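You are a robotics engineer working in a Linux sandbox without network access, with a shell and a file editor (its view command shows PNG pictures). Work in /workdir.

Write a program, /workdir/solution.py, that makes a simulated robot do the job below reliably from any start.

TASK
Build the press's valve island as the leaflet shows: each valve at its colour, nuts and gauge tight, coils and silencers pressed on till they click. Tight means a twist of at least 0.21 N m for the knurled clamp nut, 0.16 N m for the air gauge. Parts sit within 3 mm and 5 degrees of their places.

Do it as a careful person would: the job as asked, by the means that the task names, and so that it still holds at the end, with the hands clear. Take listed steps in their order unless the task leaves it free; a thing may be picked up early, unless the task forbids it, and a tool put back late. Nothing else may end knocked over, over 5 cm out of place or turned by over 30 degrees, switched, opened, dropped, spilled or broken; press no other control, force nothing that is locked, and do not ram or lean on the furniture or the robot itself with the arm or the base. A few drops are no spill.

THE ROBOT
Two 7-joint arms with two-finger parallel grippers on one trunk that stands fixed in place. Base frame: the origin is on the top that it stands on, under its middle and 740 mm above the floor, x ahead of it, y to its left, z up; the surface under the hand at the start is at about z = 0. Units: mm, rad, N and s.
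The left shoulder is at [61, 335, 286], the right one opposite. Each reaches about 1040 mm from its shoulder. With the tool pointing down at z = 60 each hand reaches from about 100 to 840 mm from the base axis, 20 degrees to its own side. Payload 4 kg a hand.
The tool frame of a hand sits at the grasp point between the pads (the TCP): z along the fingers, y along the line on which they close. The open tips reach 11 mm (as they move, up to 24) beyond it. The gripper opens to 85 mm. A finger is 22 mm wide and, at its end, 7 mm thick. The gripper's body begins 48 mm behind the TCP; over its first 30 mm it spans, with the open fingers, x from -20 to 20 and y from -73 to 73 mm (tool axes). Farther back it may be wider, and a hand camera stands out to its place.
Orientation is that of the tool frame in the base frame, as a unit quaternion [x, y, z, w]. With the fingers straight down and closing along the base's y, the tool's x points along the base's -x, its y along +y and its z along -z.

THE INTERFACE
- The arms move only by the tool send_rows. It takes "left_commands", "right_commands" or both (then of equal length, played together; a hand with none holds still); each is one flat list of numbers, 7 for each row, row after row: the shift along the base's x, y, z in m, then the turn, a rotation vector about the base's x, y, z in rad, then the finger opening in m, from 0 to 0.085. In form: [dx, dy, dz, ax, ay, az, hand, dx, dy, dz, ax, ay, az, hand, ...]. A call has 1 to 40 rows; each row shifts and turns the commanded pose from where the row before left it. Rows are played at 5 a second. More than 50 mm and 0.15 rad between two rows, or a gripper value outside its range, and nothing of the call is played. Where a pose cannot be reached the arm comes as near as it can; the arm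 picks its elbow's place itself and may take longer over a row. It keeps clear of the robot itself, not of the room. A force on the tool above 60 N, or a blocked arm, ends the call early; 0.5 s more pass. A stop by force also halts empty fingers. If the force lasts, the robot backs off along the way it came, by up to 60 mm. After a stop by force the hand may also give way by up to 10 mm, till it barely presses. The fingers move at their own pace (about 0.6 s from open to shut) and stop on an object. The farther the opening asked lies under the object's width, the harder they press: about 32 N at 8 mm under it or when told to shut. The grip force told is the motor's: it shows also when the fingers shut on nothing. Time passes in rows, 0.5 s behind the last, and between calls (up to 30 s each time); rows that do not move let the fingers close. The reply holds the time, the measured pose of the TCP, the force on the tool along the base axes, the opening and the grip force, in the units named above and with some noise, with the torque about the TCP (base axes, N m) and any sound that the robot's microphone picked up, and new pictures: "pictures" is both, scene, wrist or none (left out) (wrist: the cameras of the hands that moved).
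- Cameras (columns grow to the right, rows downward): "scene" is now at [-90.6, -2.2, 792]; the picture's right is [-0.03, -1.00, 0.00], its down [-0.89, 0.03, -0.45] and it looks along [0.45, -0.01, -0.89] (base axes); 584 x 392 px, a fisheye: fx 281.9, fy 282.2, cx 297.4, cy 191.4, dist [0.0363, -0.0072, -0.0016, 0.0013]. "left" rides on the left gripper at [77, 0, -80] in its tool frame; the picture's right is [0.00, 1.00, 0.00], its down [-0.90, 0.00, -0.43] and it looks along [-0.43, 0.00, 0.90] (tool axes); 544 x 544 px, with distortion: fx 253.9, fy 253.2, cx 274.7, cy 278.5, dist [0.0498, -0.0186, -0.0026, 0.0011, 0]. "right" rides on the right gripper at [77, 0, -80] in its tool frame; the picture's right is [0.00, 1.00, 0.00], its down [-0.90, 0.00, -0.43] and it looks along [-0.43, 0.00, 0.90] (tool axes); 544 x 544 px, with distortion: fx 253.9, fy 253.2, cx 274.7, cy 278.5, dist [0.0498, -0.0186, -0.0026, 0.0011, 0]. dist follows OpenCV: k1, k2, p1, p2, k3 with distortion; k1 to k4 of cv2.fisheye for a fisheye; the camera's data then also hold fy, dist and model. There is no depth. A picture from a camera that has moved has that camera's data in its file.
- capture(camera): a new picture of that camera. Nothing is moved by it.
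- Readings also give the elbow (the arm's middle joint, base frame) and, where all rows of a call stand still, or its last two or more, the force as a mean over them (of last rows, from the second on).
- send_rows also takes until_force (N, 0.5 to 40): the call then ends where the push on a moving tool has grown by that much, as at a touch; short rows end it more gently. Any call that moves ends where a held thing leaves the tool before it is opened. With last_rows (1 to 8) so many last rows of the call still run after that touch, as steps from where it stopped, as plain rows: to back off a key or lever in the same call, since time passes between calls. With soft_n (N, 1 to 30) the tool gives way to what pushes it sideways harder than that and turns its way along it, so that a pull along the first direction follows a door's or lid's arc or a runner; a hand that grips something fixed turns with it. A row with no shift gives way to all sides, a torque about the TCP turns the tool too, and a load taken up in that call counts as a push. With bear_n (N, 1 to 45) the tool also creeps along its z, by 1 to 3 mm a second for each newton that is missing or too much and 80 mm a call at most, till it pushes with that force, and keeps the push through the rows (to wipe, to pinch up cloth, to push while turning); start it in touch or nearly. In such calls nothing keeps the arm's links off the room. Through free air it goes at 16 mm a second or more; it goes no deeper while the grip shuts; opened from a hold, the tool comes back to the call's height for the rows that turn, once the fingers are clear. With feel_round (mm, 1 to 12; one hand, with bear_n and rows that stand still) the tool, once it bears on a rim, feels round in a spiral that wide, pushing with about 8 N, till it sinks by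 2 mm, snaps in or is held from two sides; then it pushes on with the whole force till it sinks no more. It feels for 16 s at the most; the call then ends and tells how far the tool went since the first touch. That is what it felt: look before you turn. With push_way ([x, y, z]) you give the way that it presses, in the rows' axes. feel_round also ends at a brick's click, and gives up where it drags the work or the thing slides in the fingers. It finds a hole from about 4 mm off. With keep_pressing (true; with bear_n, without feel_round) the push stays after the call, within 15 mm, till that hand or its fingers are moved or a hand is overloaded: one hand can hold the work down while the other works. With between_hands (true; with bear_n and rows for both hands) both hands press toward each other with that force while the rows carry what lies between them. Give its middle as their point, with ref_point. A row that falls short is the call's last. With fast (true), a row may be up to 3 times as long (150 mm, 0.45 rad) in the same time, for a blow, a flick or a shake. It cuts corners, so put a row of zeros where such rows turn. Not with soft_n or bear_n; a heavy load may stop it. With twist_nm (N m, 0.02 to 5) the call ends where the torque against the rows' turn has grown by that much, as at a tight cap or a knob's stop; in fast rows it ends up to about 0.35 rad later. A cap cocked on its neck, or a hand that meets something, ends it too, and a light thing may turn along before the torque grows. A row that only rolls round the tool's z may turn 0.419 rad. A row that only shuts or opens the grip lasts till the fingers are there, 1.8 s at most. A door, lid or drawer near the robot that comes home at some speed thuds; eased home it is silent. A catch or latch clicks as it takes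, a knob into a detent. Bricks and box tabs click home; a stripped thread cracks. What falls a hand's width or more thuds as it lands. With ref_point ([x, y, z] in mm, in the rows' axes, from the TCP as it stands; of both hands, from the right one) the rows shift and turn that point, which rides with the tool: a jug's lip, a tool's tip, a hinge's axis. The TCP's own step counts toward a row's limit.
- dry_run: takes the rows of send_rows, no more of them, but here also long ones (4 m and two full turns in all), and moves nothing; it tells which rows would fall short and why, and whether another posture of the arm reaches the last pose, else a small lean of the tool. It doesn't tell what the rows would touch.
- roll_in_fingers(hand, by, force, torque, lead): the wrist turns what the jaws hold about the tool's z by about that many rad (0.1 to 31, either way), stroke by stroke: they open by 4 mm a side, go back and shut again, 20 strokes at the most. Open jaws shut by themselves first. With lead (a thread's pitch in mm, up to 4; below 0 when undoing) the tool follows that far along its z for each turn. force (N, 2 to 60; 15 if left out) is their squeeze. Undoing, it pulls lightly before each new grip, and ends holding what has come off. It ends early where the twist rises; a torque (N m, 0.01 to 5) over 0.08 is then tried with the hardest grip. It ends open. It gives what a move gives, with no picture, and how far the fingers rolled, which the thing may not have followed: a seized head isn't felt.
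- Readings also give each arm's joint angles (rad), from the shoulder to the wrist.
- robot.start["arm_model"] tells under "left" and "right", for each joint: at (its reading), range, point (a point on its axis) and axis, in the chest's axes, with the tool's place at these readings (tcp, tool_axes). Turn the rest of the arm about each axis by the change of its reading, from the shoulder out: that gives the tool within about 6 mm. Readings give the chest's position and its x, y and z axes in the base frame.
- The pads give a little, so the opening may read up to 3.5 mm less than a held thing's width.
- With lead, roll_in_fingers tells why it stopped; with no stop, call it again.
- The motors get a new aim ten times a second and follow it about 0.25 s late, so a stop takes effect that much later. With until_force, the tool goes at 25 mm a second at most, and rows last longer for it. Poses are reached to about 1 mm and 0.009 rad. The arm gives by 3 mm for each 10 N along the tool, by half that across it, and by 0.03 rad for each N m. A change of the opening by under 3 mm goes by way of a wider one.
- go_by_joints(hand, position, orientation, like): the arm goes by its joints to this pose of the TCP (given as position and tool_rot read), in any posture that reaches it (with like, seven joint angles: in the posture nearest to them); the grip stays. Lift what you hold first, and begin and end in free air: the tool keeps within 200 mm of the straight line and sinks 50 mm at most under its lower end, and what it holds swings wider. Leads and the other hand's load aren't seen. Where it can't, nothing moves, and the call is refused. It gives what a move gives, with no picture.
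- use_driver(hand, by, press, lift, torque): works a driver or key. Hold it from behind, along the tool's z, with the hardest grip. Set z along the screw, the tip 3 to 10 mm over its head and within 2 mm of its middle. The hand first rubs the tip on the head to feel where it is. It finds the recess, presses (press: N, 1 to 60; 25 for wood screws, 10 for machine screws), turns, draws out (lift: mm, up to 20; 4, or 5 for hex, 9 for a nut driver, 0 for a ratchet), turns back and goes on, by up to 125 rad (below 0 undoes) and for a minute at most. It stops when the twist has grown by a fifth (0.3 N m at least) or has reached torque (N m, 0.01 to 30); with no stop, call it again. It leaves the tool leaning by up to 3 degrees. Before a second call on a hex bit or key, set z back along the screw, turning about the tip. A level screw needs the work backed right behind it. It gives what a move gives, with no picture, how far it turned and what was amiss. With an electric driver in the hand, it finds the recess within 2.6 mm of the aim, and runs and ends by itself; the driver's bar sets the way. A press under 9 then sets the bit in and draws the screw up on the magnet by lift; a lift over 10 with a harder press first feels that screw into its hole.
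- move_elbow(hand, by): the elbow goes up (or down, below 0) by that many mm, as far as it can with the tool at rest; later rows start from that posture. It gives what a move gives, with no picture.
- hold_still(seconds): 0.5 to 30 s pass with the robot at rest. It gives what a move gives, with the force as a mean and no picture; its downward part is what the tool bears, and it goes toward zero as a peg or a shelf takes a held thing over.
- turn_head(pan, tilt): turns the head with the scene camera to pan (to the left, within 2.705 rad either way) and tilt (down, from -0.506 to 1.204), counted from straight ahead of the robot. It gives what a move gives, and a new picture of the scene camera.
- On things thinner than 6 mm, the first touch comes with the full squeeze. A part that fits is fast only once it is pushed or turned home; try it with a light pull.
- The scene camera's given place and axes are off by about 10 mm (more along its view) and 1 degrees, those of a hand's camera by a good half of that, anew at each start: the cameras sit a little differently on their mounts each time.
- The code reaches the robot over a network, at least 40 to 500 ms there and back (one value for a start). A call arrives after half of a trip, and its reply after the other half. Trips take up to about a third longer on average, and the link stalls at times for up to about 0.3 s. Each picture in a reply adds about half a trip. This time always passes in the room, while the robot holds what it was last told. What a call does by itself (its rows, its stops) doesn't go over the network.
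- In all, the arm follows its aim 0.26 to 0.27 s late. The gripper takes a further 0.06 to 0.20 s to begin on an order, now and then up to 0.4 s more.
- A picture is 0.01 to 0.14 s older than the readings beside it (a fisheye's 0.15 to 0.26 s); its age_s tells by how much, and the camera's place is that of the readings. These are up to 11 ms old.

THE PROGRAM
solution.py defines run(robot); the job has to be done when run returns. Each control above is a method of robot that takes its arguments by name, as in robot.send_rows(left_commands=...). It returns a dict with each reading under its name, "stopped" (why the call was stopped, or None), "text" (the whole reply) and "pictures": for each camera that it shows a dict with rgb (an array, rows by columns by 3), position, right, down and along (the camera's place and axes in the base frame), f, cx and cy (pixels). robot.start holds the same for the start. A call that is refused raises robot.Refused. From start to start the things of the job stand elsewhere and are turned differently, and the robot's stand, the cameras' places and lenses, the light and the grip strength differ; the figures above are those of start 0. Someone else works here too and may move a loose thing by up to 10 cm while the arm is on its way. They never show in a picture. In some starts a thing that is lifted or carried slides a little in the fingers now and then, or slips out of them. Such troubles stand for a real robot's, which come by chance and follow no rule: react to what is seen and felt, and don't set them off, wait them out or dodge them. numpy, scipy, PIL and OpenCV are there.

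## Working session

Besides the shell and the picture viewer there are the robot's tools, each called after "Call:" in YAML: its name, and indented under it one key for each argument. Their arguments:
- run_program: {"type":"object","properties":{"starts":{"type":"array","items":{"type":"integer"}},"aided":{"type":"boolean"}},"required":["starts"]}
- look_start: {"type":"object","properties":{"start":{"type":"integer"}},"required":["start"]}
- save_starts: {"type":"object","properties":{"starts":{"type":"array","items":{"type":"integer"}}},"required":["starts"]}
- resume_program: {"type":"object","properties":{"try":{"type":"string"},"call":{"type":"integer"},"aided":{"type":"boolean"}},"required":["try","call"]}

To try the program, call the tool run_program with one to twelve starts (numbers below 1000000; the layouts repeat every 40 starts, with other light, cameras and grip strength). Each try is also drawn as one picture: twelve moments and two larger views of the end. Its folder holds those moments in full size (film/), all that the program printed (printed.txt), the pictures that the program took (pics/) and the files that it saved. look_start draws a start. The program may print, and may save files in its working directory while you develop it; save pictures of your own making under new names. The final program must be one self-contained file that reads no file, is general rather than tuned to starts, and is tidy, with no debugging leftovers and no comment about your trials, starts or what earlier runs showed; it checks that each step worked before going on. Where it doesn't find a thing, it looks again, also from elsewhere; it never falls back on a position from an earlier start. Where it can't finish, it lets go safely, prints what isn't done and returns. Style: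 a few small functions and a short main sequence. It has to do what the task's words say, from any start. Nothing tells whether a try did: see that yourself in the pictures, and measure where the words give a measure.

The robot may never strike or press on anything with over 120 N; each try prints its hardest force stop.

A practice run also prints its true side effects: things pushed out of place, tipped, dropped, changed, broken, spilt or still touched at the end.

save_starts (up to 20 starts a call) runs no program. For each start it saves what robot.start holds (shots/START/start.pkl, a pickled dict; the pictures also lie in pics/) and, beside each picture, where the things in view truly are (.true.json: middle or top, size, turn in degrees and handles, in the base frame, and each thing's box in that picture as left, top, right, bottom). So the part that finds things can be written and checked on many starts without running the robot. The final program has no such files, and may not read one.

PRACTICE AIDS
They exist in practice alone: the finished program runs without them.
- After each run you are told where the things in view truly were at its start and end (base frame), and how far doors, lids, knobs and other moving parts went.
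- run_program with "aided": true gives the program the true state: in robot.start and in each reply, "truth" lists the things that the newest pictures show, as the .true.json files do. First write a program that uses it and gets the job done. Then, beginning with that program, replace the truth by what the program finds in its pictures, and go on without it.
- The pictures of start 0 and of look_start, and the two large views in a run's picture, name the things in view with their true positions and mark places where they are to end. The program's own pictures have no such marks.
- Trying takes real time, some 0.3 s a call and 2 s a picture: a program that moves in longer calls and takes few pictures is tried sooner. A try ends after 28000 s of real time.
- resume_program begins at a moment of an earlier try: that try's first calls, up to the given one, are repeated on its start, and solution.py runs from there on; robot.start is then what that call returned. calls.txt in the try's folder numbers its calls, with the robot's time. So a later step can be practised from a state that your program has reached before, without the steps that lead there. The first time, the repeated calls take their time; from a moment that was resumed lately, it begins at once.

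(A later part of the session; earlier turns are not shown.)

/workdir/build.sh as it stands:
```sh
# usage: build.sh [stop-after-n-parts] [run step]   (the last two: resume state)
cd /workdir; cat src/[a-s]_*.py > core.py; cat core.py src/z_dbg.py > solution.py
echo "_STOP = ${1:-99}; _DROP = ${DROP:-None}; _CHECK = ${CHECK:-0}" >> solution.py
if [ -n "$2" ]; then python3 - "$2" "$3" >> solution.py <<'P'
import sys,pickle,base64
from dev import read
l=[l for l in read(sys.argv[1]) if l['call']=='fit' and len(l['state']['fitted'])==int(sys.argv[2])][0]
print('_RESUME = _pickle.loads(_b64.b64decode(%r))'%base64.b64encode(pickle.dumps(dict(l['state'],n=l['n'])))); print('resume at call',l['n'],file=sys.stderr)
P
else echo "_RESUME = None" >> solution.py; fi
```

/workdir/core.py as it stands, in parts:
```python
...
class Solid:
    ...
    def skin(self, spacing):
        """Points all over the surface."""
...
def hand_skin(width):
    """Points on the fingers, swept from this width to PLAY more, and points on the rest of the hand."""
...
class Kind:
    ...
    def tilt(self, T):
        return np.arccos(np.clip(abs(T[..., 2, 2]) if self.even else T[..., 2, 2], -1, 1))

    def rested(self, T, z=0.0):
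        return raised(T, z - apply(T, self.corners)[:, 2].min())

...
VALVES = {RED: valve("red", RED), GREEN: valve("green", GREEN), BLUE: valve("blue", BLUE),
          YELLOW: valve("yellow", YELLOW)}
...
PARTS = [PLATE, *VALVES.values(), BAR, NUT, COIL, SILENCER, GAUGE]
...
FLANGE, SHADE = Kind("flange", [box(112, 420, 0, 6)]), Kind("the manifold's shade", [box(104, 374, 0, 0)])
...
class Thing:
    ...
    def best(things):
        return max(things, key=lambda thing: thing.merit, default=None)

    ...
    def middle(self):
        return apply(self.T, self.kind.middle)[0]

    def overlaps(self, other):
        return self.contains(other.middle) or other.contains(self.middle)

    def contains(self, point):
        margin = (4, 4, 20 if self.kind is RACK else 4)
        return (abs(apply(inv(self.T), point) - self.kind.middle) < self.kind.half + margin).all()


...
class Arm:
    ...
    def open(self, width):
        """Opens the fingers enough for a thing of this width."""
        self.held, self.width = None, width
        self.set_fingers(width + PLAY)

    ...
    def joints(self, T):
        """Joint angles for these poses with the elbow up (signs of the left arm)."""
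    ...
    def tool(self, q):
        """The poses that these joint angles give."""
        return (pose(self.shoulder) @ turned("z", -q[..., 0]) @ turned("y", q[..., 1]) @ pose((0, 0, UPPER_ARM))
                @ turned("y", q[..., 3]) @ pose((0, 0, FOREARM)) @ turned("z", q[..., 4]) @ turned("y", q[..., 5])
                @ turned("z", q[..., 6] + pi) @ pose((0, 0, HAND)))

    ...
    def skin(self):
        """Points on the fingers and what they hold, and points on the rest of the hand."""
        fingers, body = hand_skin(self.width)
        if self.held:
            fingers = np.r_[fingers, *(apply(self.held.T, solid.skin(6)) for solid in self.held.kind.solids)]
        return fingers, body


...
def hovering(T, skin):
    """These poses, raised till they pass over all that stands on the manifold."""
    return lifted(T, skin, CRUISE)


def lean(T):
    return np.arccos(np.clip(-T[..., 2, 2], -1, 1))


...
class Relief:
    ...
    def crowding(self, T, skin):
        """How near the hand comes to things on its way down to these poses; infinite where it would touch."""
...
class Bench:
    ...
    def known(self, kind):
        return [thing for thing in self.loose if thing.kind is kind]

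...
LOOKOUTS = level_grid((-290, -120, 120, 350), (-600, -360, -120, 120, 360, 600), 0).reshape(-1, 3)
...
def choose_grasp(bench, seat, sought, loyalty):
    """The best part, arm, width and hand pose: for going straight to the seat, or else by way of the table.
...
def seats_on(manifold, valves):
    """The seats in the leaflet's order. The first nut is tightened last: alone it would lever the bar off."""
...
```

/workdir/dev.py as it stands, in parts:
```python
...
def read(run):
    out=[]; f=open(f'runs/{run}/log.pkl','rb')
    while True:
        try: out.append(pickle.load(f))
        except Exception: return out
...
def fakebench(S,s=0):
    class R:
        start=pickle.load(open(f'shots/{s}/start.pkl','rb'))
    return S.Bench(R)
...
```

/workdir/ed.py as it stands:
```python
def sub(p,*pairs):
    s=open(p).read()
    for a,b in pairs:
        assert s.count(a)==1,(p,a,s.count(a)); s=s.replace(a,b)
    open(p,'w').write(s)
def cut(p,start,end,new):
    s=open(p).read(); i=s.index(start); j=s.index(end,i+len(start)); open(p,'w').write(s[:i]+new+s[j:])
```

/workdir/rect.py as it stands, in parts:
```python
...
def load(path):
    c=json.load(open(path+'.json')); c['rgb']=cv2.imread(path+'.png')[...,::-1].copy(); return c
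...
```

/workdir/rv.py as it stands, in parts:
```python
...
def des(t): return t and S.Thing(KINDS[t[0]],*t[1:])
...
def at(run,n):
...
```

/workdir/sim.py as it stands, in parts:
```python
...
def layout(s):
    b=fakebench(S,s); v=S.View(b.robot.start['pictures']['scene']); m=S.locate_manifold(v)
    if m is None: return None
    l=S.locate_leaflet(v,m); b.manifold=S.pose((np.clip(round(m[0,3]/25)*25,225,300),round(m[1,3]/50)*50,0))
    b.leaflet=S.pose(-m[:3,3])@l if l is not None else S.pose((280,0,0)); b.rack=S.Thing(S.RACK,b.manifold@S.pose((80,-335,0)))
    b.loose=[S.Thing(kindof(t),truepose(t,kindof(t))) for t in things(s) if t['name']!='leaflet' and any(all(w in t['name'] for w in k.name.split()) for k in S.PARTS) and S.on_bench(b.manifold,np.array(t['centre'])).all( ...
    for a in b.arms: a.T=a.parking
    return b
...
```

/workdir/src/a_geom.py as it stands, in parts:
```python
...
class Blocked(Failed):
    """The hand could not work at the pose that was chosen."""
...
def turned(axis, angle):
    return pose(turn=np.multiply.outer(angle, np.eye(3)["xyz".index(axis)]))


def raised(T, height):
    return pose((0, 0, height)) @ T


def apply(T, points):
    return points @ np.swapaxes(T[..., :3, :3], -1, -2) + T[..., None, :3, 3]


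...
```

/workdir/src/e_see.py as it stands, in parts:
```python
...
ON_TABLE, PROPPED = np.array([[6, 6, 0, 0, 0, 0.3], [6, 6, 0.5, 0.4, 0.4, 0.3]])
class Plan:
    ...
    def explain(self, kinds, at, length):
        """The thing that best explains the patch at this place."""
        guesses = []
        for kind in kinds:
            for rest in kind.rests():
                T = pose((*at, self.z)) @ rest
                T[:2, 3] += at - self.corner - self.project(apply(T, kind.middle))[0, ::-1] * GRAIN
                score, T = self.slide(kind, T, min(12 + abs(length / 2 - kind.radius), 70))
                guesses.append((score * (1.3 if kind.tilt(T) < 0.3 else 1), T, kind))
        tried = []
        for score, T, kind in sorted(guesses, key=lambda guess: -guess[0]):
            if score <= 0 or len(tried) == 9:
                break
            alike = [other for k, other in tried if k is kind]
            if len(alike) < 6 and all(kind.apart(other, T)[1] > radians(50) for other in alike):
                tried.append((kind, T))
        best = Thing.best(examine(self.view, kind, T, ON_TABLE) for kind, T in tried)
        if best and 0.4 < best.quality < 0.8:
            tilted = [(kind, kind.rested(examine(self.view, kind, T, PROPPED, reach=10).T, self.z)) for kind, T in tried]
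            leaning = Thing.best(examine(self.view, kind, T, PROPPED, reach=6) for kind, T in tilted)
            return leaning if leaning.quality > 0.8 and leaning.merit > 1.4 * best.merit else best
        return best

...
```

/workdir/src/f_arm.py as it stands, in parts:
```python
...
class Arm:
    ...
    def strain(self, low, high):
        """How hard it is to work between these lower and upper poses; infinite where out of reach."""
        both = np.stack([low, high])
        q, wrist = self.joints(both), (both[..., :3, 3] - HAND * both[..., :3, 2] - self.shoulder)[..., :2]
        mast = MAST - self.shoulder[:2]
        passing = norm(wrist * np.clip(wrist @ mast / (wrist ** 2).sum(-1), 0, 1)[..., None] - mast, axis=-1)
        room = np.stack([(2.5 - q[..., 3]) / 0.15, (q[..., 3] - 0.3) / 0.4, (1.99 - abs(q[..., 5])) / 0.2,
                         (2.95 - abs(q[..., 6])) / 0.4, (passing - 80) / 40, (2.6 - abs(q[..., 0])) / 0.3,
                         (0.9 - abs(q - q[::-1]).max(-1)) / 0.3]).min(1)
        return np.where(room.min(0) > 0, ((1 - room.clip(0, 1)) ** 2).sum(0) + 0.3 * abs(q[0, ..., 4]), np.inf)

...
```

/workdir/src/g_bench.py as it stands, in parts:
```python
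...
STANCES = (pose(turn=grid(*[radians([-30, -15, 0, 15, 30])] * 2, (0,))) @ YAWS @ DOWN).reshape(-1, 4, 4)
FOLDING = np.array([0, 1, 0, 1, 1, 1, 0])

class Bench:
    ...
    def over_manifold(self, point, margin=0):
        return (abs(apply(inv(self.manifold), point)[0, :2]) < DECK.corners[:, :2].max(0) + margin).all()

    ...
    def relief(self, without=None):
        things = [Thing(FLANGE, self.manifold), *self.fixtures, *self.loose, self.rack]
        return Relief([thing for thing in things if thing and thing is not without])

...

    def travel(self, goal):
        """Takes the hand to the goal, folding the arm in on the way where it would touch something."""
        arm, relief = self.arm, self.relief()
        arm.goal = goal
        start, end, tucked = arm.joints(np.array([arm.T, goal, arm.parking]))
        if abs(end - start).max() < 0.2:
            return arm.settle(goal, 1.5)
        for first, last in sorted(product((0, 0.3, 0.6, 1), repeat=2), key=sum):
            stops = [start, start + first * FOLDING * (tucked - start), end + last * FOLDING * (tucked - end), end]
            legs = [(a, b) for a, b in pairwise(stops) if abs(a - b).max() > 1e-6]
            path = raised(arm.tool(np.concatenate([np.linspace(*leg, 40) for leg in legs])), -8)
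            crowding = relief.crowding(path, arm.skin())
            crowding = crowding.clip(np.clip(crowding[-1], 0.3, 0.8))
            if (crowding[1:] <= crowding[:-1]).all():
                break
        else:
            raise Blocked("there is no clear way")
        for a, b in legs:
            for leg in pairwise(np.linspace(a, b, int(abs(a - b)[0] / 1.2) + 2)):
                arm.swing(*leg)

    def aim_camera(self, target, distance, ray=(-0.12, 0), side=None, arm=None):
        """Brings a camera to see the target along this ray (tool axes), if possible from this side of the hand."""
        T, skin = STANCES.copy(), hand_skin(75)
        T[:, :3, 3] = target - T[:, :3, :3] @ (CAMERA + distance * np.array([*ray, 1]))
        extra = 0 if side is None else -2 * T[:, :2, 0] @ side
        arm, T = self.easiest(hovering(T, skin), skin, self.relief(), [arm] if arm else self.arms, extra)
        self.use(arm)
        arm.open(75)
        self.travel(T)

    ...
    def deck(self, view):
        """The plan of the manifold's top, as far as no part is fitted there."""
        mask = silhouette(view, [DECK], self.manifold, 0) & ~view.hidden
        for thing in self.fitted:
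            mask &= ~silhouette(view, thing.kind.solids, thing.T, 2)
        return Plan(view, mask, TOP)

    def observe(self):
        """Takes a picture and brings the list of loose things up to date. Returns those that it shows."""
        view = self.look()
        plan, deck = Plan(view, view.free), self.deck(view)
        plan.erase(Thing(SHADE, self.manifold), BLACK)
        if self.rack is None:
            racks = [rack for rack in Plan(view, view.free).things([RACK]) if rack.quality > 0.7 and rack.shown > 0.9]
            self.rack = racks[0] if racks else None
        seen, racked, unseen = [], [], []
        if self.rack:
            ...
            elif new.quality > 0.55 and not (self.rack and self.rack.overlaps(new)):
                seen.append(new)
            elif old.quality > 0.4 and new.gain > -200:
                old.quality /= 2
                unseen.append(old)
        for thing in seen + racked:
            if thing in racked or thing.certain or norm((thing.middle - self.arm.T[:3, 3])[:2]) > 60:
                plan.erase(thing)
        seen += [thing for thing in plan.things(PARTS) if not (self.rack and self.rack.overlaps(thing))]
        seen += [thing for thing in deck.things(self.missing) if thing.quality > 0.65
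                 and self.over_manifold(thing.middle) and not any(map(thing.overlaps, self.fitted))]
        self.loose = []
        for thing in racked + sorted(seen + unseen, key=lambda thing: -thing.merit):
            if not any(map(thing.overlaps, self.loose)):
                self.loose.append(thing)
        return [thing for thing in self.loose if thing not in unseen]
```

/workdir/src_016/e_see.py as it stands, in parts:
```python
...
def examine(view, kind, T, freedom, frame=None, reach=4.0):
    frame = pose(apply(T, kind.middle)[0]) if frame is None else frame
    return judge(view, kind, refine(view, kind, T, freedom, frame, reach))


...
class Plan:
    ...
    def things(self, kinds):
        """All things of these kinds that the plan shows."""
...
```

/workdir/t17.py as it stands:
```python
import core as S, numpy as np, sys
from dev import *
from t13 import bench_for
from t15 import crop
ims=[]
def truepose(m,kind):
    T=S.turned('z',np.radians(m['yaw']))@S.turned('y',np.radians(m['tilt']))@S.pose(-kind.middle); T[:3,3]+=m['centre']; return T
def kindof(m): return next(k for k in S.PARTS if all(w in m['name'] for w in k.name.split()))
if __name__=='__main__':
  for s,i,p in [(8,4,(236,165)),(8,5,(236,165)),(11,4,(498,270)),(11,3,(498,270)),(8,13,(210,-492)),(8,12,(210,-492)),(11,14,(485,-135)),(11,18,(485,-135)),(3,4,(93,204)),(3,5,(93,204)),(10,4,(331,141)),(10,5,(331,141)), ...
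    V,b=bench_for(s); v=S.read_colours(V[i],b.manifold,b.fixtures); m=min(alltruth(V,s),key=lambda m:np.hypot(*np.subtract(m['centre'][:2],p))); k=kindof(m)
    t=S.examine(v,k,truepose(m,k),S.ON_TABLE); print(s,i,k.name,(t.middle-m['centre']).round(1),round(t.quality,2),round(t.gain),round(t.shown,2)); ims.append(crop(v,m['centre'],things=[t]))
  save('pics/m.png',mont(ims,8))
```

```bash
cd /workdir && cat ed.py && python3 - <<'P'
from ed import sub
sub('src/g_bench.py',
('''        seen += [thing for thing in plan.things(PARTS) if not (self.rack and self.rack.overlaps(thing))]
        seen += [thing for thing in deck.things(self.missing) if thing.quality > 0.65
                 and self.over_manifold(thing.middle) and not any(map(thing.overlaps, self.fitted))]
''','''        on_deck = [thing for thing in deck.things(self.missing) if self.over_manifold(thing.middle)]
        seen += filter(self.credible, plan.things(PARTS) + on_deck)
'''),
('''    def observe(self):
''','''    def credible(self, thing):
        """Among the manifold's shadows and screw heads, only a clear sight of a missing part counts."""
        if Thing(FLANGE, self.manifold).contains(thing.middle * (1, 1, 0)):
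            return thing.kind in self.missing and thing.quality > 0.65 and not any(map(thing.overlaps, self.fitted))
        return not (self.rack and self.rack.overlaps(thing))

    def observe(self):
'''))
sub('src/e_see.py',
('''            tilted = [(kind, kind.rested(examine(self.view, kind, T, PROPPED, reach=10).T, self.z)) for kind, T in tried]
            leaning = Thing.best(examine(self.view, kind, T, PROPPED, reach=6) for kind, T in tilted)
''','''            tilted = [(kind, examine(self.view, kind, T, PROPPED, reach=10).T) for kind, T in tried]
            leaning = Thing.best(examine(self.view, kind, kind.rested(T, self.z), PROPPED, reach=6)
                                 for kind, T in tilted)
'''))
P
sh build.sh
cat > t54.py <<'P'
"random walks over the lookouts: can the arm always get away again?"
from rv import *
import pickle,collections
rng=np.random.default_rng(int(sys.argv[1])); cnt=collections.Counter()
import glob
for f in sorted(glob.glob('ds/021_*.pick'))[int(sys.argv[1])::3]:
    st=pickle.load(open(f,'rb'))[0]['state']; b=fakebench(S)
    b.manifold,b.leaflet,b.rack=st['manifold'],st['leaflet'],des(st['rack']); b.loose=[des(t) for t in st['loose']]
    R=b.relief(); b.relief=lambda without=None: R
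    for a in b.arms:
        a.T=a.parking
        def swing(s,q,a=a): a.T=a.tool(q)
        def settle(g,*x,a=a): a.T=g
        a.swing,a.settle,a.set_fingers=swing,settle,lambda o:None
    P=S.apply(b.manifold,S.LOOKOUTS)
    for k in range(72):
        i=rng.integers(len(P)) if k>=48 else k%24; side=S.turned('z',rng.uniform(0,7))[:3,0]; was=(b.arm.name[0],b.arm.T[:3,3].round())
        try: b.aim_camera(P[i]+40*side,340,side=side[:2]/4); cnt['ok']+=1
        except S.Blocked: cnt['blocked']+=1; print(f[7:14],'blocked',*was,'->',b.arm.name[0],b.arm.goal[:3,3].round(),S.LOOKOUTS[i][:2]); continue
        except S.Failed: cnt['none']+=1; print(f[7:14],'none',P[i].round()); continue
        T=b.arm.T
        try: b.travel(b.arm.parking)
        except S.Blocked: cnt['STUCK']+=1; print(f[7:14],'STUCK',b.arm.name,T[:3,3].round(),b.arm.joints(T).round(2))
        b.arm.T=T
print(cnt)
P
time (python3 t54.py 0 > o3.txt & python3 t54.py 1 > o4.txt; wait); cat o3.txt o4.txt
```

```text
def sub(p,*pairs):
    s=open(p).read()
    for a,b in pairs:
        assert s.count(a)==1,(p,a,s.count(a)); s=s.replace(a,b)
    open(p,'w').write(s)
def cut(p,start,end,new):
    s=open(p).read(); i=s.index(start); j=s.index(end,i+len(start)); open(p,'w').write(s[:i]+new+s[j:])
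start1. blocked r [ -11. -135.  249.] -> r [ 58. 165. 260.] [-290.  120.]
start1. STUCK right [ -16. -129.  246.] [-2.1 -0.3 -0.   2.4 -0.2  0.9  1.7]
start1. blocked r [ -16. -129.  246.] -> r [ 55. 174. 259.] [-290.  120.]
start1. blocked r [ -16. -129.  246.] -> r [ 176. -650.  340.] [-290.  360.]
start1. blocked r [ -16. -129.  246.] -> r [ 176. -650.  340.] [-290.  600.]
start19 STUCK right [ -49. -160.  260.] [-2.1 -0.2 -0.   2.2 -0.   1.1 -2.6]
start19 blocked r [ -49. -160.  260.] -> r [-122.   78.  251.] [-290. -120.]
start19 blocked r [ -49. -160.  260.] -> r [ 176. -650.  340.] [-290.  120.]
start19 blocked r [ -49. -160.  260.] -> r [ 176. -650.  340.] [-290.  360.]
start19 blocked r [ -49. -160.  260.] -> r [ 176. -650.  340.] [-290.  600.]
start19 STUCK right [ -49. -160.  260.] [-2.1 -0.2 -0.   2.2 -0.   1.1 -2.6]
start19 blocked r [ -49. -160.  260.] -> r [-148.   80.  251.] [-290. -120.]
start19 blocked r [ -49. -160.  260.] -> r [ 176. -650.  340.] [-290.  120.]
start19 blocked r [ -49. -160.  260.] -> r [ 176. -650.  340.] [-290.  360.]
start19 blocked r [ -49. -160.  260.] -> r [ 176. -650.  340.] [-290.  600.]
start19 blocked r [ 104. -168.  260.] -> r [109.  80. 260.] [-120. -120.]
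start19 blocked r [-141.   77.  258.] -> r [ -63. -463.  246.] [-290. -600.]
start19 blocked r [-141.   77.  258.] -> r [ 183. -321.  242.] [-120. -600.]
start19 blocked l [170. 395. 236.] -> r [ -69. -154.  260.] [-290. -360.]
start25 blocked r [ -20. -208.  260.] -> r [ 56. 113. 236.] [-290. -120.]
start25 blocked r [ -20. -208.  260.] -> r [ 57. 204. 242.] [-290.  120.]
start25 blocked r [ -14. -204.  260.] -> r [ 55. 103. 255.] [-290. -120.]
start25 blocked r [ -14. -204.  260.] -> l [-15. 198. 258.] [-290.  120.]
start25 blocked l [564.  25. 242.] -> l [-10. 199. 249.] [-290.  120.]
start25 blocked l [-13. 745. 260.] -> l [  2. 103. 260.] [-290. -120.]
start28 blocked r [ -18. -139.  254.] -> r [ 47. 167. 242.] [-290.  120.]
start28 blocked r [ -12. -134.  246.] -> r [ 57. 172. 259.] [-290.  120.]
Counter({'ok': 264, 'blocked': 24, 'STUCK': 3})
start12 blocked r [ -12. -167.  260.] -> r [ 55. 143. 254.] [-290.  120.]
start12 blocked r [ -16. -176.  260.] -> r [ 72.  98. 242.] [-290.  120.]
start20 blocked r [ -13. -203.  260.] -> r [ 52.  78. 252.] [-290. -120.]
start20 blocked r [ -13. -203.  260.] -> l [-64. 204. 233.] [-290.  120.]
start20 blocked r [ -10. -206.  260.] -> r [ 53. 101. 249.] [-290. -120.]
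start20 blocked r [ -10. -206.  260.] -> r [ 61. 197. 242.] [-290.  120.]
start20 blocked l [ -7. 202. 259.] -> l [628. 680. 258.] [350. 600.]
start20 blocked l [ -7. 202. 259.] -> l [384. 510. 260.] [120. 360.]
start20 blocked l [394. 521. 260.] -> l [ -2. 103. 260.] [-290. -120.]
start20 blocked l [ -8. 514. 260.] -> l [-16. 122. 249.] [-290. -120.]
start26 blocked r [ -27. -193.  260.] -> r [ 53. 150. 236.] [-290.  120.]
start26 blocked r [ -11. -172.  260.] -> r [ 46. 127. 236.] [-290.  120.]
start26 blocked r [ 639. -189.  260.] -> r [ -16. -165.  260.] [-290. -120.]
start26 blocked r [  -9. -171.  260.] -> r [548.  73. 251.] [350. 120.]
start29 blocked r [ -47. -407.  254.] -> r [ -28. -119.  246.] [-290. -120.]
start29 STUCK right [ -19. -125.  246.] [-2.1 -0.3 -0.   2.4 -0.2  0.9  1.7]
start29 blocked r [ -19. -125.  246.] -> r [ 56. 174. 258.] [-290.  120.]
start29 blocked r [ -19. -125.  246.] -> r [ 176. -650.  340.] [-290.  360.]
start29 blocked r [ -19. -125.  246.] -> r [ 176. -650.  340.] [-290.  600.]
start29 blocked r [  -3. -236.  260.] -> r [561. 174. 243.] [350. 120.]
start29 blocked r [  -3. -236.  260.] -> r [ 59. 162. 260.] [-290.  120.]
start29 blocked r [177. -91. 260.] -> r [ -15. -127.  249.] [-290. -120.]
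start29 blocked r [177. -91. 260.] -> r [ -18. -221.  251.] [-290. -360.]
Counter({'ok': 266, 'blocked': 22, 'STUCK': 1})
real	0m22.885s
user	0m43.141s
sys	0m0.827s
```

```bash
cd /workdir && python3 - <<'P'
from ed import sub
sub('src/f_arm.py',
('''        room = np.stack([(2.5 - q[..., 3]) / 0.15, (q[..., 3] - 0.3) / 0.4, (1.99 - abs(q[..., 5])) / 0.2,
                         (2.95 - abs(q[..., 6])) / 0.4, (passing - 80) / 40, (2.6 - abs(q[..., 0])) / 0.3,
                         (0.9 - abs(q - q[::-1]).max(-1)) / 0.3]).min(1)
''','''        before_mast = np.maximum(both[..., 0, 3] - 40, self.side * both[..., 1, 3] - 200)
        room = np.stack([(2.5 - q[..., 3]) / 0.15, (q[..., 3] - 0.3) / 0.4, (1.99 - abs(q[..., 5])) / 0.2,
                         (2.95 - abs(q[..., 6])) / 0.4, (passing - 80) / 40, (2.6 - abs(q[..., 0])) / 0.3,
                         (1.7 - self.side * q[..., 0]) / 0.1, before_mast / 20,
                         (0.9 - abs(q - q[::-1]).max(-1)) / 0.3]).min(1)
'''))
P
sh build.sh; time (python3 t54.py 0 > o3.txt & python3 t54.py 1 > o4.txt; wait); cat o3.txt o4.txt
```

```text
start19 blocked r [ 100. -159.  260.] -> r [109.  80. 260.] [-120. -120.]
start25 blocked r [  50. -161.  233.] -> r [ 56. 113. 236.] [-290. -120.]
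start25 blocked r [  50. -161.  233.] -> r [ 57. 204. 242.] [-290.  120.]
Counter({'ok': 285, 'blocked': 3})
start12 blocked r [  54. -185.  242.] -> r [ 72.  98. 242.] [-290.  120.]
start29 blocked r [ 70. -70. 251.] -> r [ 50. 178. 242.] [-290.  120.]
Counter({'ok': 286, 'blocked': 2})
real	0m19.852s
user	0m37.948s
sys	0m1.008s
```

```bash
cd /workdir && cat sim.py; cat sim2.py | head -60
```

```text
"kinematic stand-in for the robot, to test the planner on true layouts"
import core as S, numpy as np, sys, time
from dev import *
from lst import things
from t17 import truepose, kindof
np.set_printoptions(suppress=True,linewidth=200,precision=1)
def layout(s):
    b=fakebench(S,s); v=S.View(b.robot.start['pictures']['scene']); m=S.locate_manifold(v)
    if m is None: return None
    l=S.locate_leaflet(v,m); b.manifold=S.pose((np.clip(round(m[0,3]/25)*25,225,300),round(m[1,3]/50)*50,0))
    b.leaflet=S.pose(-m[:3,3])@l if l is not None else S.pose((280,0,0)); b.rack=S.Thing(S.RACK,b.manifold@S.pose((80,-335,0)))
    b.loose=[S.Thing(kindof(t),truepose(t,kindof(t))) for t in things(s) if t['name']!='leaflet' and any(all(w in t['name'] for w in k.name.split()) for k in S.PARTS) and S.on_bench(b.manifold,np.array(t['centre'])).all()]
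    for a in b.arms: a.T=a.parking
    return b
if __name__=='__main__':
  for s in eval(sys.argv[1]):
    b=layout(s)
    if b is None: print(s,'no manifold'); continue
    out=[]; t0=time.time(); n=0
    for seat in S.seats_on(b.manifold,[S.VALVES[c] for c in (S.BLUE,S.RED,S.GREEN,S.YELLOW)]):
        nm=seat.kind.name.split()[-1][:3]
        if b.known(seat.kind):
            n+=1
            try:
                t,a,w,T=S.choose_grasp(b,seat); b.arm=a; a.T=S.hovering(T,S.hand_skin(w)); a.width=w; a.held=S.Thing(t.kind,S.inv(T)@t.T); b.loose.remove(t); g=S.seating_pose(b,seat)
                ln=np.degrees(S.lean(T))
                out.append('%s%s%s'%(nm,a.name[0].upper(),'' if ln<1 and w==t.kind.holds[0].width and g is not None else '[w%d l%d%s]'%(w,ln,' RELAY' if g is None else '>%d'%np.degrees(S.lean(g)))))
                a.held=None
            except S.Failed as e: out.append(nm+' FAIL %s'%[t.middle.round() for t in b.known(seat.kind)])
        b.fitted.append(S.Thing(seat.kind,seat.T))
    print(s,b.manifold[:2,3],' '.join(out),'%.1fs'%((time.time()-t0)/n),flush=True)
"relay planning for dropped parts: sim2.py starts"
from sim import *
import collections
rng=np.random.default_rng(1); stat=collections.defaultdict(list)
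for s in eval(sys.argv[1]):
    b=layout(s)
    if b is None: continue
    done=set(); loose=list(b.loose)
    for seat in S.seats_on(b.manifold,[S.VALVES[c] for c in (S.BLUE,S.RED,S.GREEN,S.YELLOW)]):
        k=seat.kind; nm=k.name.split()[-1]; loose=[t for t in loose if t.kind is not k]
        if nm not in done:
          done.add(nm)
          for wi,way in enumerate(k.ways[:len(k.tilts)]):
            if wi==0: continue
            b.loose=list(loose); rel=b.relief()
            while True:
                p=np.array([rng.uniform(60,520),rng.uniform(-580,580),0])
                if rel.room(p[None])[0]>k.radius+8: break
            b.loose.append(S.Thing(k,S.pose(p,(0,0,rng.uniform(0,6.3)))@way)); out=[]; t0=time.time(); ok=False
            try:
              for i in range(5):
                t,a,w,T=S.choose_grasp(b,seat); b.arm=a; a.T=S.hovering(T,S.hand_skin(w)); a.width=w; a.held=S.Thing(k,S.inv(T)@t.T); b.loose.remove(t)
                out.append('t%d w%d l%.0f'%(np.degrees(k.tilt(t.T)),w,np.degrees(S.lean(T))))
                try: g=b.easiest(seat.T@k.twins@S.inv(a.held.T),S.hand_skin(w),b.relief(),[a])[1]; out.append('SEAT l%.0f'%np.degrees(S.lean(g))); ok=True; break
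                except S.Failed: g=S.choose_spot(b); out.append('>l%.0f at %d,%d;'%(np.degrees(S.lean(g)),*g[:2,3])); b.loose.append(S.Thing(k,k.rested(g@a.held.T if abs(k.tilt(g@a.held.T)-.785)>.1 else S.pose(g[:3,3],(0,0,1))))); a.T=S.hovering(g,S.hand_skin(w))
                a.held=None
            except S.Failed as e: out.append(str(e))
            b.arm.held=None; stat[nm,wi].append(i if ok else 'X')
            if not ok or i>(wi>1 and k.folds==24)+1 or len(sys.argv)>2: print(s,nm,p.round(),' '.join(out),'%.1fs'%(time.time()-t0),flush=True)
        if not seat.started: b.fitted.append(S.Thing(k,seat.T))
for k,v in stat.items(): print(k,v)
```

```bash
cd /workdir && cat > t55.py <<'P'
from sim import *
for s in eval(sys.argv[1]):
    b=layout(s)
    if b is None: print(s,'no manifold'); continue
    out=[]
    for seat in S.seats_on(b.manifold,[S.VALVES[c] for c in (S.BLUE,S.RED,S.GREEN,S.YELLOW)]):
        nm=seat.kind.name.split()[-1][:3]
        if b.known(seat.kind) and not seat.started:
            t,a,w,T=S.choose_grasp(b,seat,None,0); b.loose.remove(t)
            if a is None: out.append('%s NOGRASP %s t%.0f'%(nm,t.middle.round(),np.degrees(t.kind.tilt(t.T))))
            else:
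                b.arm=a; a.T=a.parking; a.width=w; a.swing=lambda s,q,a=a: setattr(a,'T',a.tool(q)); a.settle=lambda *x: None
                try: b.travel(S.hovering(T,S.hand_skin(w))); a.held=S.Thing(t.kind,S.inv(T)@t.T); a.T=S.hovering(T,a.skin()); b.travel(a.parking)
                except S.Blocked: out.append('%s BLOCKED %s'%(nm,t.middle.round()))
                a.held=None
                if S.lean(T)>0.02 and t.kind.tilt(t.T)<0.1: out.append('%s lean%.0f %s'%(nm,np.degrees(S.lean(T)),t.middle.round()))
        b.fitted.append(S.Thing(seat.kind,seat.T))
    print(s,b.manifold[:2,3],'; '.join(out),flush=True)
P
time (python3 t55.py "range(0,15)" > o3.txt 2>&1 & python3 t55.py "range(15,30)" > o4.txt 2>&1; wait); cat o3.txt o4.txt
```

```text
0 [ 250. -100.] pla lean15 [239. 401.   6.]; val lean30 [598. 169.  24.]; coi lean15 [ 251. -415.   16.]; coi lean15 [ 234. -362.   16.]; sil lean15 [ 388. -366.   24.]; sil lean15 [ 304. -479.   24.]
1 [275.  50.] val lean15 [287. 355.  24.]; coi BLOCKED [ 204. -393.   16.]; coi lean15 [ 204. -393.   16.]
2 [275.   0.] pla BLOCKED [193. 400.   6.]; pla lean15 [193. 400.   6.]; nut lean15 [ 566. -326.    7.]; coi lean15 [ 203. -375.   16.]; coi lean15 [ 258. -462.   16.]
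3 [275.   0.] coi lean15 [ 232. -351.   16.]; coi lean15 [ 260. -403.   16.]; coi lean15 [ 310. -388.   16.]
4 [275.  50.] val lean15 [254. 371.  24.]; coi lean15 [ 102. -251.   16.]
5 [300. -50.] pla lean15 [110.  55.   6.]; pla lean15 [148. 271.   6.]; val lean30 [384. 121.  24.]; coi lean15 [ 276. -374.   16.]; coi lean15 [ 266. -307.   16.]
6 [225.  50.] coi lean15 [ 218. -374.   16.]
7 [300.   0.] val lean15 [281. 380.  24.]
8 [ 225. -100.] pla lean15 [109. 188.   6.]; val lean30 [161. 365.  24.]; val lean15 [236. 165.  24.]; nut lean15 [ 369. -446.    7.]; coi BLOCKED [ 185. -426.   16.]; coi lean15 [ 185. -426.   16.]; coi lean15 [  74. -247.   16.]; sil lean15 [ 395. -315.   24.]; sil lean15 [ 248. -371.   24.]
9 [ 225. -200.] pla lean15 [ 78. 152.   6.]; pla lean30 [61. 70.  6.]; val lean15 [136. 279.  24.]; nut lean15 [ 384. -362.    7.]; coi lean15 [  96. -587.   16.]; coi lean15 [ 188. -440.   16.]; sil lean15 [ 272. -499.   24.]; sil NOGRASP [ 272. -447.    8.] t90
10 [ 225. -200.] pla lean15 [299. 328.   6.]; val lean15 [195. 160.  24.]; nut lean15 [ 357. -373.    7.]; coi lean15 [ 228. -519.   16.]; coi lean15 [  19. -515.   16.]; coi lean15 [ 118. -274.   16.]; sil lean15 [ 315. -280.   24.]
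11 [275.  50.] pla lean15 [367. 180.   6.]; pla lean15 [265. 410.   6.]; val lean15 [289. 341.  24.]; coi lean15 [ 276. -246.   16.]; coi lean15 [ 159. -336.   16.]; coi lean15 [ 131. -271.   16.]
12 [275. -50.] pla lean15 [277. 342.   6.]; pla lean30 [118. 259.   6.]; val lean15 [246. 412.  24.]; coi lean15 [ 279. -316.   16.]; coi lean15 [ 231. -428.   16.]; coi lean15 [ 157. -358.   16.]
13 [225. 100.] pla BLOCKED [195. 392.   6.]; pla lean15 [195. 392.   6.]; val lean15 [220. 480.  24.]
14 [250.  50.] pla lean15 [247. 456.   6.]; pla lean15 [173. 288.   6.]; coi BLOCKED [ 183. -418.   16.]; coi lean15 [ 183. -418.   16.]
15 [ 275. -150.] pla lean15 [176. 331.   6.]; pla lean15 [ 75. 234.   6.]; nut lean15 [ 428. -365.    7.]; coi lean15 [ 247. -398.   16.]; sil lean15 [ 304. -393.   24.]; sil lean15 [ 309. -483.   24.]
16 [225. -50.] pla lean15 [ 56. 130.   6.]; val BLOCKED [176. 416.  24.]; val lean15 [176. 416.  24.]; coi lean15 [ 164. -314.   16.]; coi lean15 [ 198. -373.   16.]; coi lean15 [ 210. -449.   16.]
17 [275.  50.] pla lean30 [169. 352.   6.]; val lean15 [502. 373.  24.]; coi lean15 [ 113. -260.   16.]
18 [275. 100.] pla lean30 [152. 358.   6.]; coi lean15 [ 211. -418.   16.]
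19 [225. 200.] pla lean15 [ 68. 612.   6.]; val lean15 [145. 542.  24.]; val lean15 [343. 376.  24.]; val lean15 [ 99. 681.  24.]; bar lean15 [441. 531.   5.]; coi lean15 [ 214. -203.   16.]
20 [275. 150.] val lean30 [244. 413.  24.]; coi lean15 [ 177. -155.   16.]
21 [275. 100.] pla lean15 [ 87. 561.   6.]; bar lean15 [208. 463.   5.]; nut lean30 [639. -77.   7.]; coi lean15 [ 167. -302.   16.]
22 [275.  50.] bar lean30 [149. 428.   5.]; coi BLOCKED [ 176. -354.   16.]; coi lean15 [ 115. -246.   16.]
23 [300.  50.] pla lean15 [172. 361.   6.]; coi lean15 [ 279. -314.   16.]; coi lean15 [ 279. -259.   16.]
24 [225. 100.] pla lean30 [ 27. 196.   6.]; val lean30 [199. 442.  24.]; coi BLOCKED [ 183. -413.   16.]; coi lean15 [ 183. -413.   16.]
25 [275. 150.] gau lean15 [ 316. -276.   18.]; coi lean15 [ 181. -120.   16.]; coi lean15 [ 109. -243.   16.]
26 [275. -50.] pla BLOCKED [178. 406.   6.]; pla lean15 [178. 406.   6.]; bar lean15 [495. 263.   5.]; coi lean15 [ 288. -369.   16.]; coi lean15 [ 161. -375.   16.]
27 [250.  50.] pla lean15 [165. 308.   6.]; val lean45 [203. 488.  24.]; coi lean15 [ 241. -434.   16.]; coi lean15 [ 268. -211.   16.]
28 [275.  50.] coi lean15 [ 249. -363.   16.]; coi BLOCKED [ 201. -414.   16.]; coi lean15 [ 201. -414.   16.]
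29 [275.  50.] coi lean15 [ 260. -345.   16.]; sil lean15 [ 331. -116.   28.]
real	2m15.306s
user	4m2.645s
sys	0m16.963s
```

```bash
cd /workdir && cat > t56.py <<'P'
from sim import *
import itertools
for s,p in [(1,(204,-393)),(2,(193,400)),(22,(176,-354)),(16,(176,416))]:
    b=layout(s); th=min(b.loose,key=lambda t:np.linalg.norm(t.middle[:2]-p)); b.loose=[t for t in b.loose if t is th or t.kind is not th.kind]
    seat=[x for x in S.seats_on(b.manifold,[S.VALVES[c] for c in (S.BLUE,S.RED,S.GREEN,S.YELLOW)]) if x.kind is th.kind][0]
    for cur in b.arms:
        b.arm=cur
        t,a,w,T=S.choose_grasp(b,seat,None,0); a.width=w; H=S.hovering(T,a.skin()); rel=b.relief()
        start,end,tucked=a.joints(np.array([a.parking,H,a.parking])); print(s,a.name,H[:3,3].round(),end.round(2),start.round(2))
        for first,last in ((0,0),(0,1)):
            stops=[start,start+first*S.FOLDING*(tucked-start),end+last*S.FOLDING*(tucked-end),end]
            legs=[(x,y) for x,y in itertools.pairwise(stops) if abs(x-y).max()>1e-6]
            path=S.raised(a.tool(np.concatenate([np.linspace(*leg,40) for leg in legs])),-8); c=rel.crowding(path,a.skin())
            print('  ',''.join({0:'.',.3:'o',.8:'O',np.inf:'X'}[v] for v in c), path[c==np.inf][:,:3,3].round()[::4].tolist())
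P
python3 t56.py
```

```text
1 left [ 203. -390.  152.] [ 1.4  1.   0.   0.8  0.   1.1 -0.1] [-1.2  0.1  0.   1.7  0.   1.4  1.6]
   ......................OXXOoo............ [[626.0, 151.0, 253.0]]
   ................................................................ooooOOOOOOOooo.. []
1 left [ 203. -390.  152.] [ 1.4  1.   0.   0.8  0.   1.1 -0.1] [-1.2  0.1  0.   1.7  0.   1.4  1.6]
   ......................OXXOoo............ [[626.0, 151.0, 253.0]]
   ................................................................ooooOOOOOOOooo.. []
2 right [193. 398. 147.] [-1.4  1.   0.   0.8  0.1  1.1 -0.4] [ 1.2  0.1  0.   1.7 -0.   1.4 -1.6]
   ....................OXXXXXXo............ [[629.0, -220.0, 264.0], [616.0, -56.0, 241.0]]
   ..........................................................ooOOOOOoooOOOOOooooo.. []
2 right [193. 398. 147.] [-1.4  1.   0.   0.8  0.1  1.1 -0.4] [ 1.2  0.1  0.   1.7 -0.   1.4 -1.6]
   ....................OXXXXXXo............ [[629.0, -220.0, 264.0], [616.0, -56.0, 241.0]]
   ..........................................................ooOOOOOoooOOOOOooooo.. []
22 left [ 176. -354.  150.] [ 1.4  1.1  0.   0.5  0.   1.5 -1.1] [-1.2  0.1  0.   1.7  0.   1.4  1.6]
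   ....................XXXXXXXXXXX........o [[611.0, 262.0, 281.0], [606.0, 104.0, 258.0], [552.0, -53.0, 231.0]]
   ..............................................................oooOOXXXXXXXXXOOOo [[163.0, -277.0, 238.0], [168.0, -307.0, 209.0], [172.0, -332.0, 177.0]]
22 left [ 176. -354.  150.] [ 1.4  1.1  0.   0.5  0.   1.5 -1.1] [-1.2  0.1  0.   1.7  0.   1.4  1.6]
   ....................XXXXXXXXXXX........o [[611.0, 262.0, 281.0], [606.0, 104.0, 258.0], [552.0, -53.0, 231.0]]
   ..............................................................oooOOXXXXXXXXXOOOo [[163.0, -277.0, 238.0], [168.0, -307.0, 209.0], [172.0, -332.0, 177.0]]
16 right [177. 413. 152.] [-1.4  1.1  0.   0.6  0.1  1.2 -0.5] [ 1.2  0.1  0.   1.7 -0.   1.4 -1.6]
   .................oXXXXXXXXXXXXo........o [[617.0, -328.0, 285.0], [638.0, -168.0, 265.0], [609.0, 1.0, 241.0]]
   ........................................................oOXXXXXXXXXXXXXXXXOOOooo [[156.0, 219.0, 285.0], [162.0, 262.0, 265.0], [166.0, 302.0, 241.0], [170.0, 340.0, 214.0]]
16 right [177. 413. 152.] [-1.4  1.1  0.   0.6  0.1  1.2 -0.5] [ 1.2  0.1  0.   1.7 -0.   1.4 -1.6]
   .................oXXXXXXXXXXXXo........o [[617.0, -328.0, 285.0], [638.0, -168.0, 265.0], [609.0, 1.0, 241.0]]
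   ........................................................oOXXXXXXXXXXXXXXXXOOOooo [[156.0, 219.0, 285.0], [162.0, 262.0, 265.0], [166.0, 302.0, 241.0], [170.0, 340.0, 214.0]]
```

```bash
cd /workdir && python3 - <<'P'
from ed import sub,cut
cut('src/g_bench.py','    def travel(self, goal):','    def aim_camera','''    def route(self, start, end):
        """Legs between these joint angles that keep the hand clear, with the arm folded in or turned ahead."""
        arm, relief, options = self.arm, self.relief(), []
        skin, tucked = arm.skin(), np.r_[0, arm.joints(arm.parking)[1:]]
        for first, last in sorted(product(DETOURS, repeat=2), key=np.sum):
            stops = [start, start + first * (tucked - start), end + last * (tucked - end), end]
            legs = [(a, b) for a, b in pairwise(stops) if abs(a - b).max() > 0.01]
            path = raised(arm.tool(np.concatenate([np.linspace(*leg, 40) for leg in legs])), -8)
            crowding = relief.crowding(path, skin)
            options.append((crowding[1:][crowding[1:] > crowding[:-1]].max(initial=0), legs))
            if options[-1][0] <= np.clip(crowding[-1], 0.3, 0.8):
                break
        risk, legs = min(options, key=lambda option: option[0])
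        if risk == np.inf:
            raise Blocked("there is no clear way")
        return legs

    def travel(self, goal):
        """Takes the hand through free air to the goal."""
        arm = self.arm
        arm.goal = goal
        start, end = arm.joints(np.array([arm.T, goal]))
        if abs(end - start).max() < 0.2:
            return arm.settle(goal, 1.5)
        for a, b in self.route(start, end):
            for leg in pairwise(np.linspace(a, b, int(abs(a - b)[0] / 1.2) + 2)):
                arm.swing(*leg)

''')
sub('src/g_bench.py',('FOLDING = np.array([0, 1, 0, 1, 1, 1, 0])','DETOURS = [np.array([turn, fold, 0, fold, fold, fold, 0]) for turn in (0, 0.25) for fold in (0, 0.3, 0.6, 1)]'))
P
sh build.sh; sed -i "s/if S.lean(T)>0.02 and/if 0 and/" t55.py
time (python3 t55.py "range(0,15)" > o3.txt 2>&1 & python3 t55.py "range(15,30)" > o4.txt 2>&1; wait); cat o3.txt o4.txt | grep -v '\] $'; (python3 t54.py 0 > o3.txt & python3 t54.py 1 > o4.txt; wait); cat o3.txt o4.txt
```

```text
9 [ 225. -200.] sil NOGRASP [ 272. -447.    8.] t90
Counter({'ok': 288})
Counter({'ok': 288})
real	2m7.977s
user	3m54.767s
sys	0m14.657s
```

```bash
cd /workdir
awk 'length>120{print FILENAME": "FNR": "length}' src/[a-s]_*.py; CHECK=1 sh build.sh; python3 -c "import solution"; tail -2 solution.py; rm -rf src_026; cp -r src src_026; python3 - <<'P'
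from rv import *
for run in ('020_start12','020_start6'):
    L=[l for l in read(run) if l['call']!='fit' and l['r'].get('pictures') and 'observe' in l['stack']]
    for l in L[:4]:
        b,v=at(run,l['n']); b.missing=[S.COIL]; print([(t.kind.name,t.middle.round().tolist(),round(t.quality,2)) for t in b.observe()])
P
```

```text
_STOP = 99; _DROP = None; _CHECK = 1
_RESUME = None
[('throttle plate', [157.0, 26.0, 6.0], np.float64(0.94)), ('throttle plate', [117.0, 260.0, 6.0], np.float64(1.0)), ('throttle plate', [276.0, 341.0, 6.0], np.float64(1.0)), ('blue valve', [246.0, 412.0, 24.0], np.float64(0.97)), ('throttle plate', [408.0, 226.0, 6.0], np.float64(1.0)), ('clamp bar', [464.0, 203.0, 5.0], np.float64(0.55)), ('red valve', [274.0, 242.0, 24.0], np.float64(0.97)), ('yellow valve', [269.0, 282.0, 24.0], np.float64(0.97))]
[('clamp bar', [465.0, 264.0, 5.0], np.float64(0.97)), ('throttle plate', [276.0, 342.0, 6.0], np.float64(1.0)), ('yellow valve', [270.0, 282.0, 24.0], np.float64(0.95)), ('throttle plate', [409.0, 226.0, 6.0], np.float64(1.0)), ('blue valve', [246.0, 412.0, 24.0], np.float64(0.89)), ('green valve', [443.0, 481.0, 24.0], np.float64(0.96))]
[('clamp bar', [466.0, 263.0, 5.0], np.float64(0.98)), ('throttle plate', [157.0, 25.0, 6.0], np.float64(1.0)), ('throttle plate', [117.0, 260.0, 6.0], np.float64(1.0)), ('red valve', [275.0, 242.0, 24.0], np.float64(0.96)), ('throttle plate', [409.0, 227.0, 6.0], np.float64(1.0)), ('yellow valve', [270.0, 282.0, 24.0], np.float64(1.0))]
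[('clamp bar', [466.0, 264.0, 5.0], np.float64(0.97)), ('throttle plate', [156.0, 25.0, 6.0], np.float64(0.99)), ('throttle plate', [117.0, 260.0, 6.0], np.float64(0.99)), ('throttle plate', [409.0, 226.0, 6.0], np.float64(1.0)), ('green valve', [443.0, 481.0, 24.0], np.float64(1.0))]
[('throttle plate', [350.0, 396.0, 6.0], np.float64(1.0)), ('yellow valve', [316.0, 321.0, 24.0], np.float64(0.93)), ('red valve', [241.0, 320.0, 24.0], np.float64(0.93))]
[('clamp bar', [409.0, 344.0, 5.0], np.float64(0.94)), ('red valve', [240.0, 320.0, 24.0], np.float64(0.93)), ('yellow valve', [315.0, 321.0, 24.0], np.float64(0.98)), ('throttle plate', [545.0, 342.0, 6.0], np.float64(1.0)), ('throttle plate', [349.0, 396.0, 6.0], np.float64(1.0)), ('blue valve', [400.0, 487.0, 24.0], np.float64(0.97)), ('green valve', [392.0, 602.0, 24.0], np.float64(0.97))]
[('clamp bar', [410.0, 344.0, 5.0], np.float64(0.96)), ('throttle plate', [397.0, 40.0, 6.0], np.float64(1.0)), ('green valve', [393.0, 604.0, 24.0], np.float64(1.0)), ('blue valve', [402.0, 488.0, 24.0], np.float64(0.96)), ('coil', [114.0, -78.0, 16.0], np.float64(1.0)), ('throttle plate', [329.0, 217.0, 6.0], np.float64(1.0)), ('red valve', [241.0, 321.0, 24.0], np.float64(0.96)), ('yellow valve', [316.0, 321.0, 24.0], np.float64(0.95)), ('throttle plate', [350.0, 396.0, 6.0], np.float64(0.93))]
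[('clamp bar', [409.0, 344.0, 5.0], np.float64(0.91)), ('throttle plate', [396.0, 40.0, 6.0], np.float64(0.98)), ('throttle plate', [545.0, 342.0, 6.0], np.float64(1.0)), ('green valve', [392.0, 604.0, 24.0], np.float64(0.99)), ('throttle plate', [328.0, 217.0, 6.0], np.float64(1.0)), ('blue valve', [400.0, 488.0, 24.0], np.float64(0.94)), ('yellow valve', [315.0, 321.0, 24.0], np.float64(1.0)), ('throttle plate', [349.0, 396.0, 6.0], np.float64(1.0)), ('red valve', [240.0, 321.0, 24.0], np.float64(0.96)), ('coil', [410.0, 462.0, 11.0], np.float64(0.58))]
```

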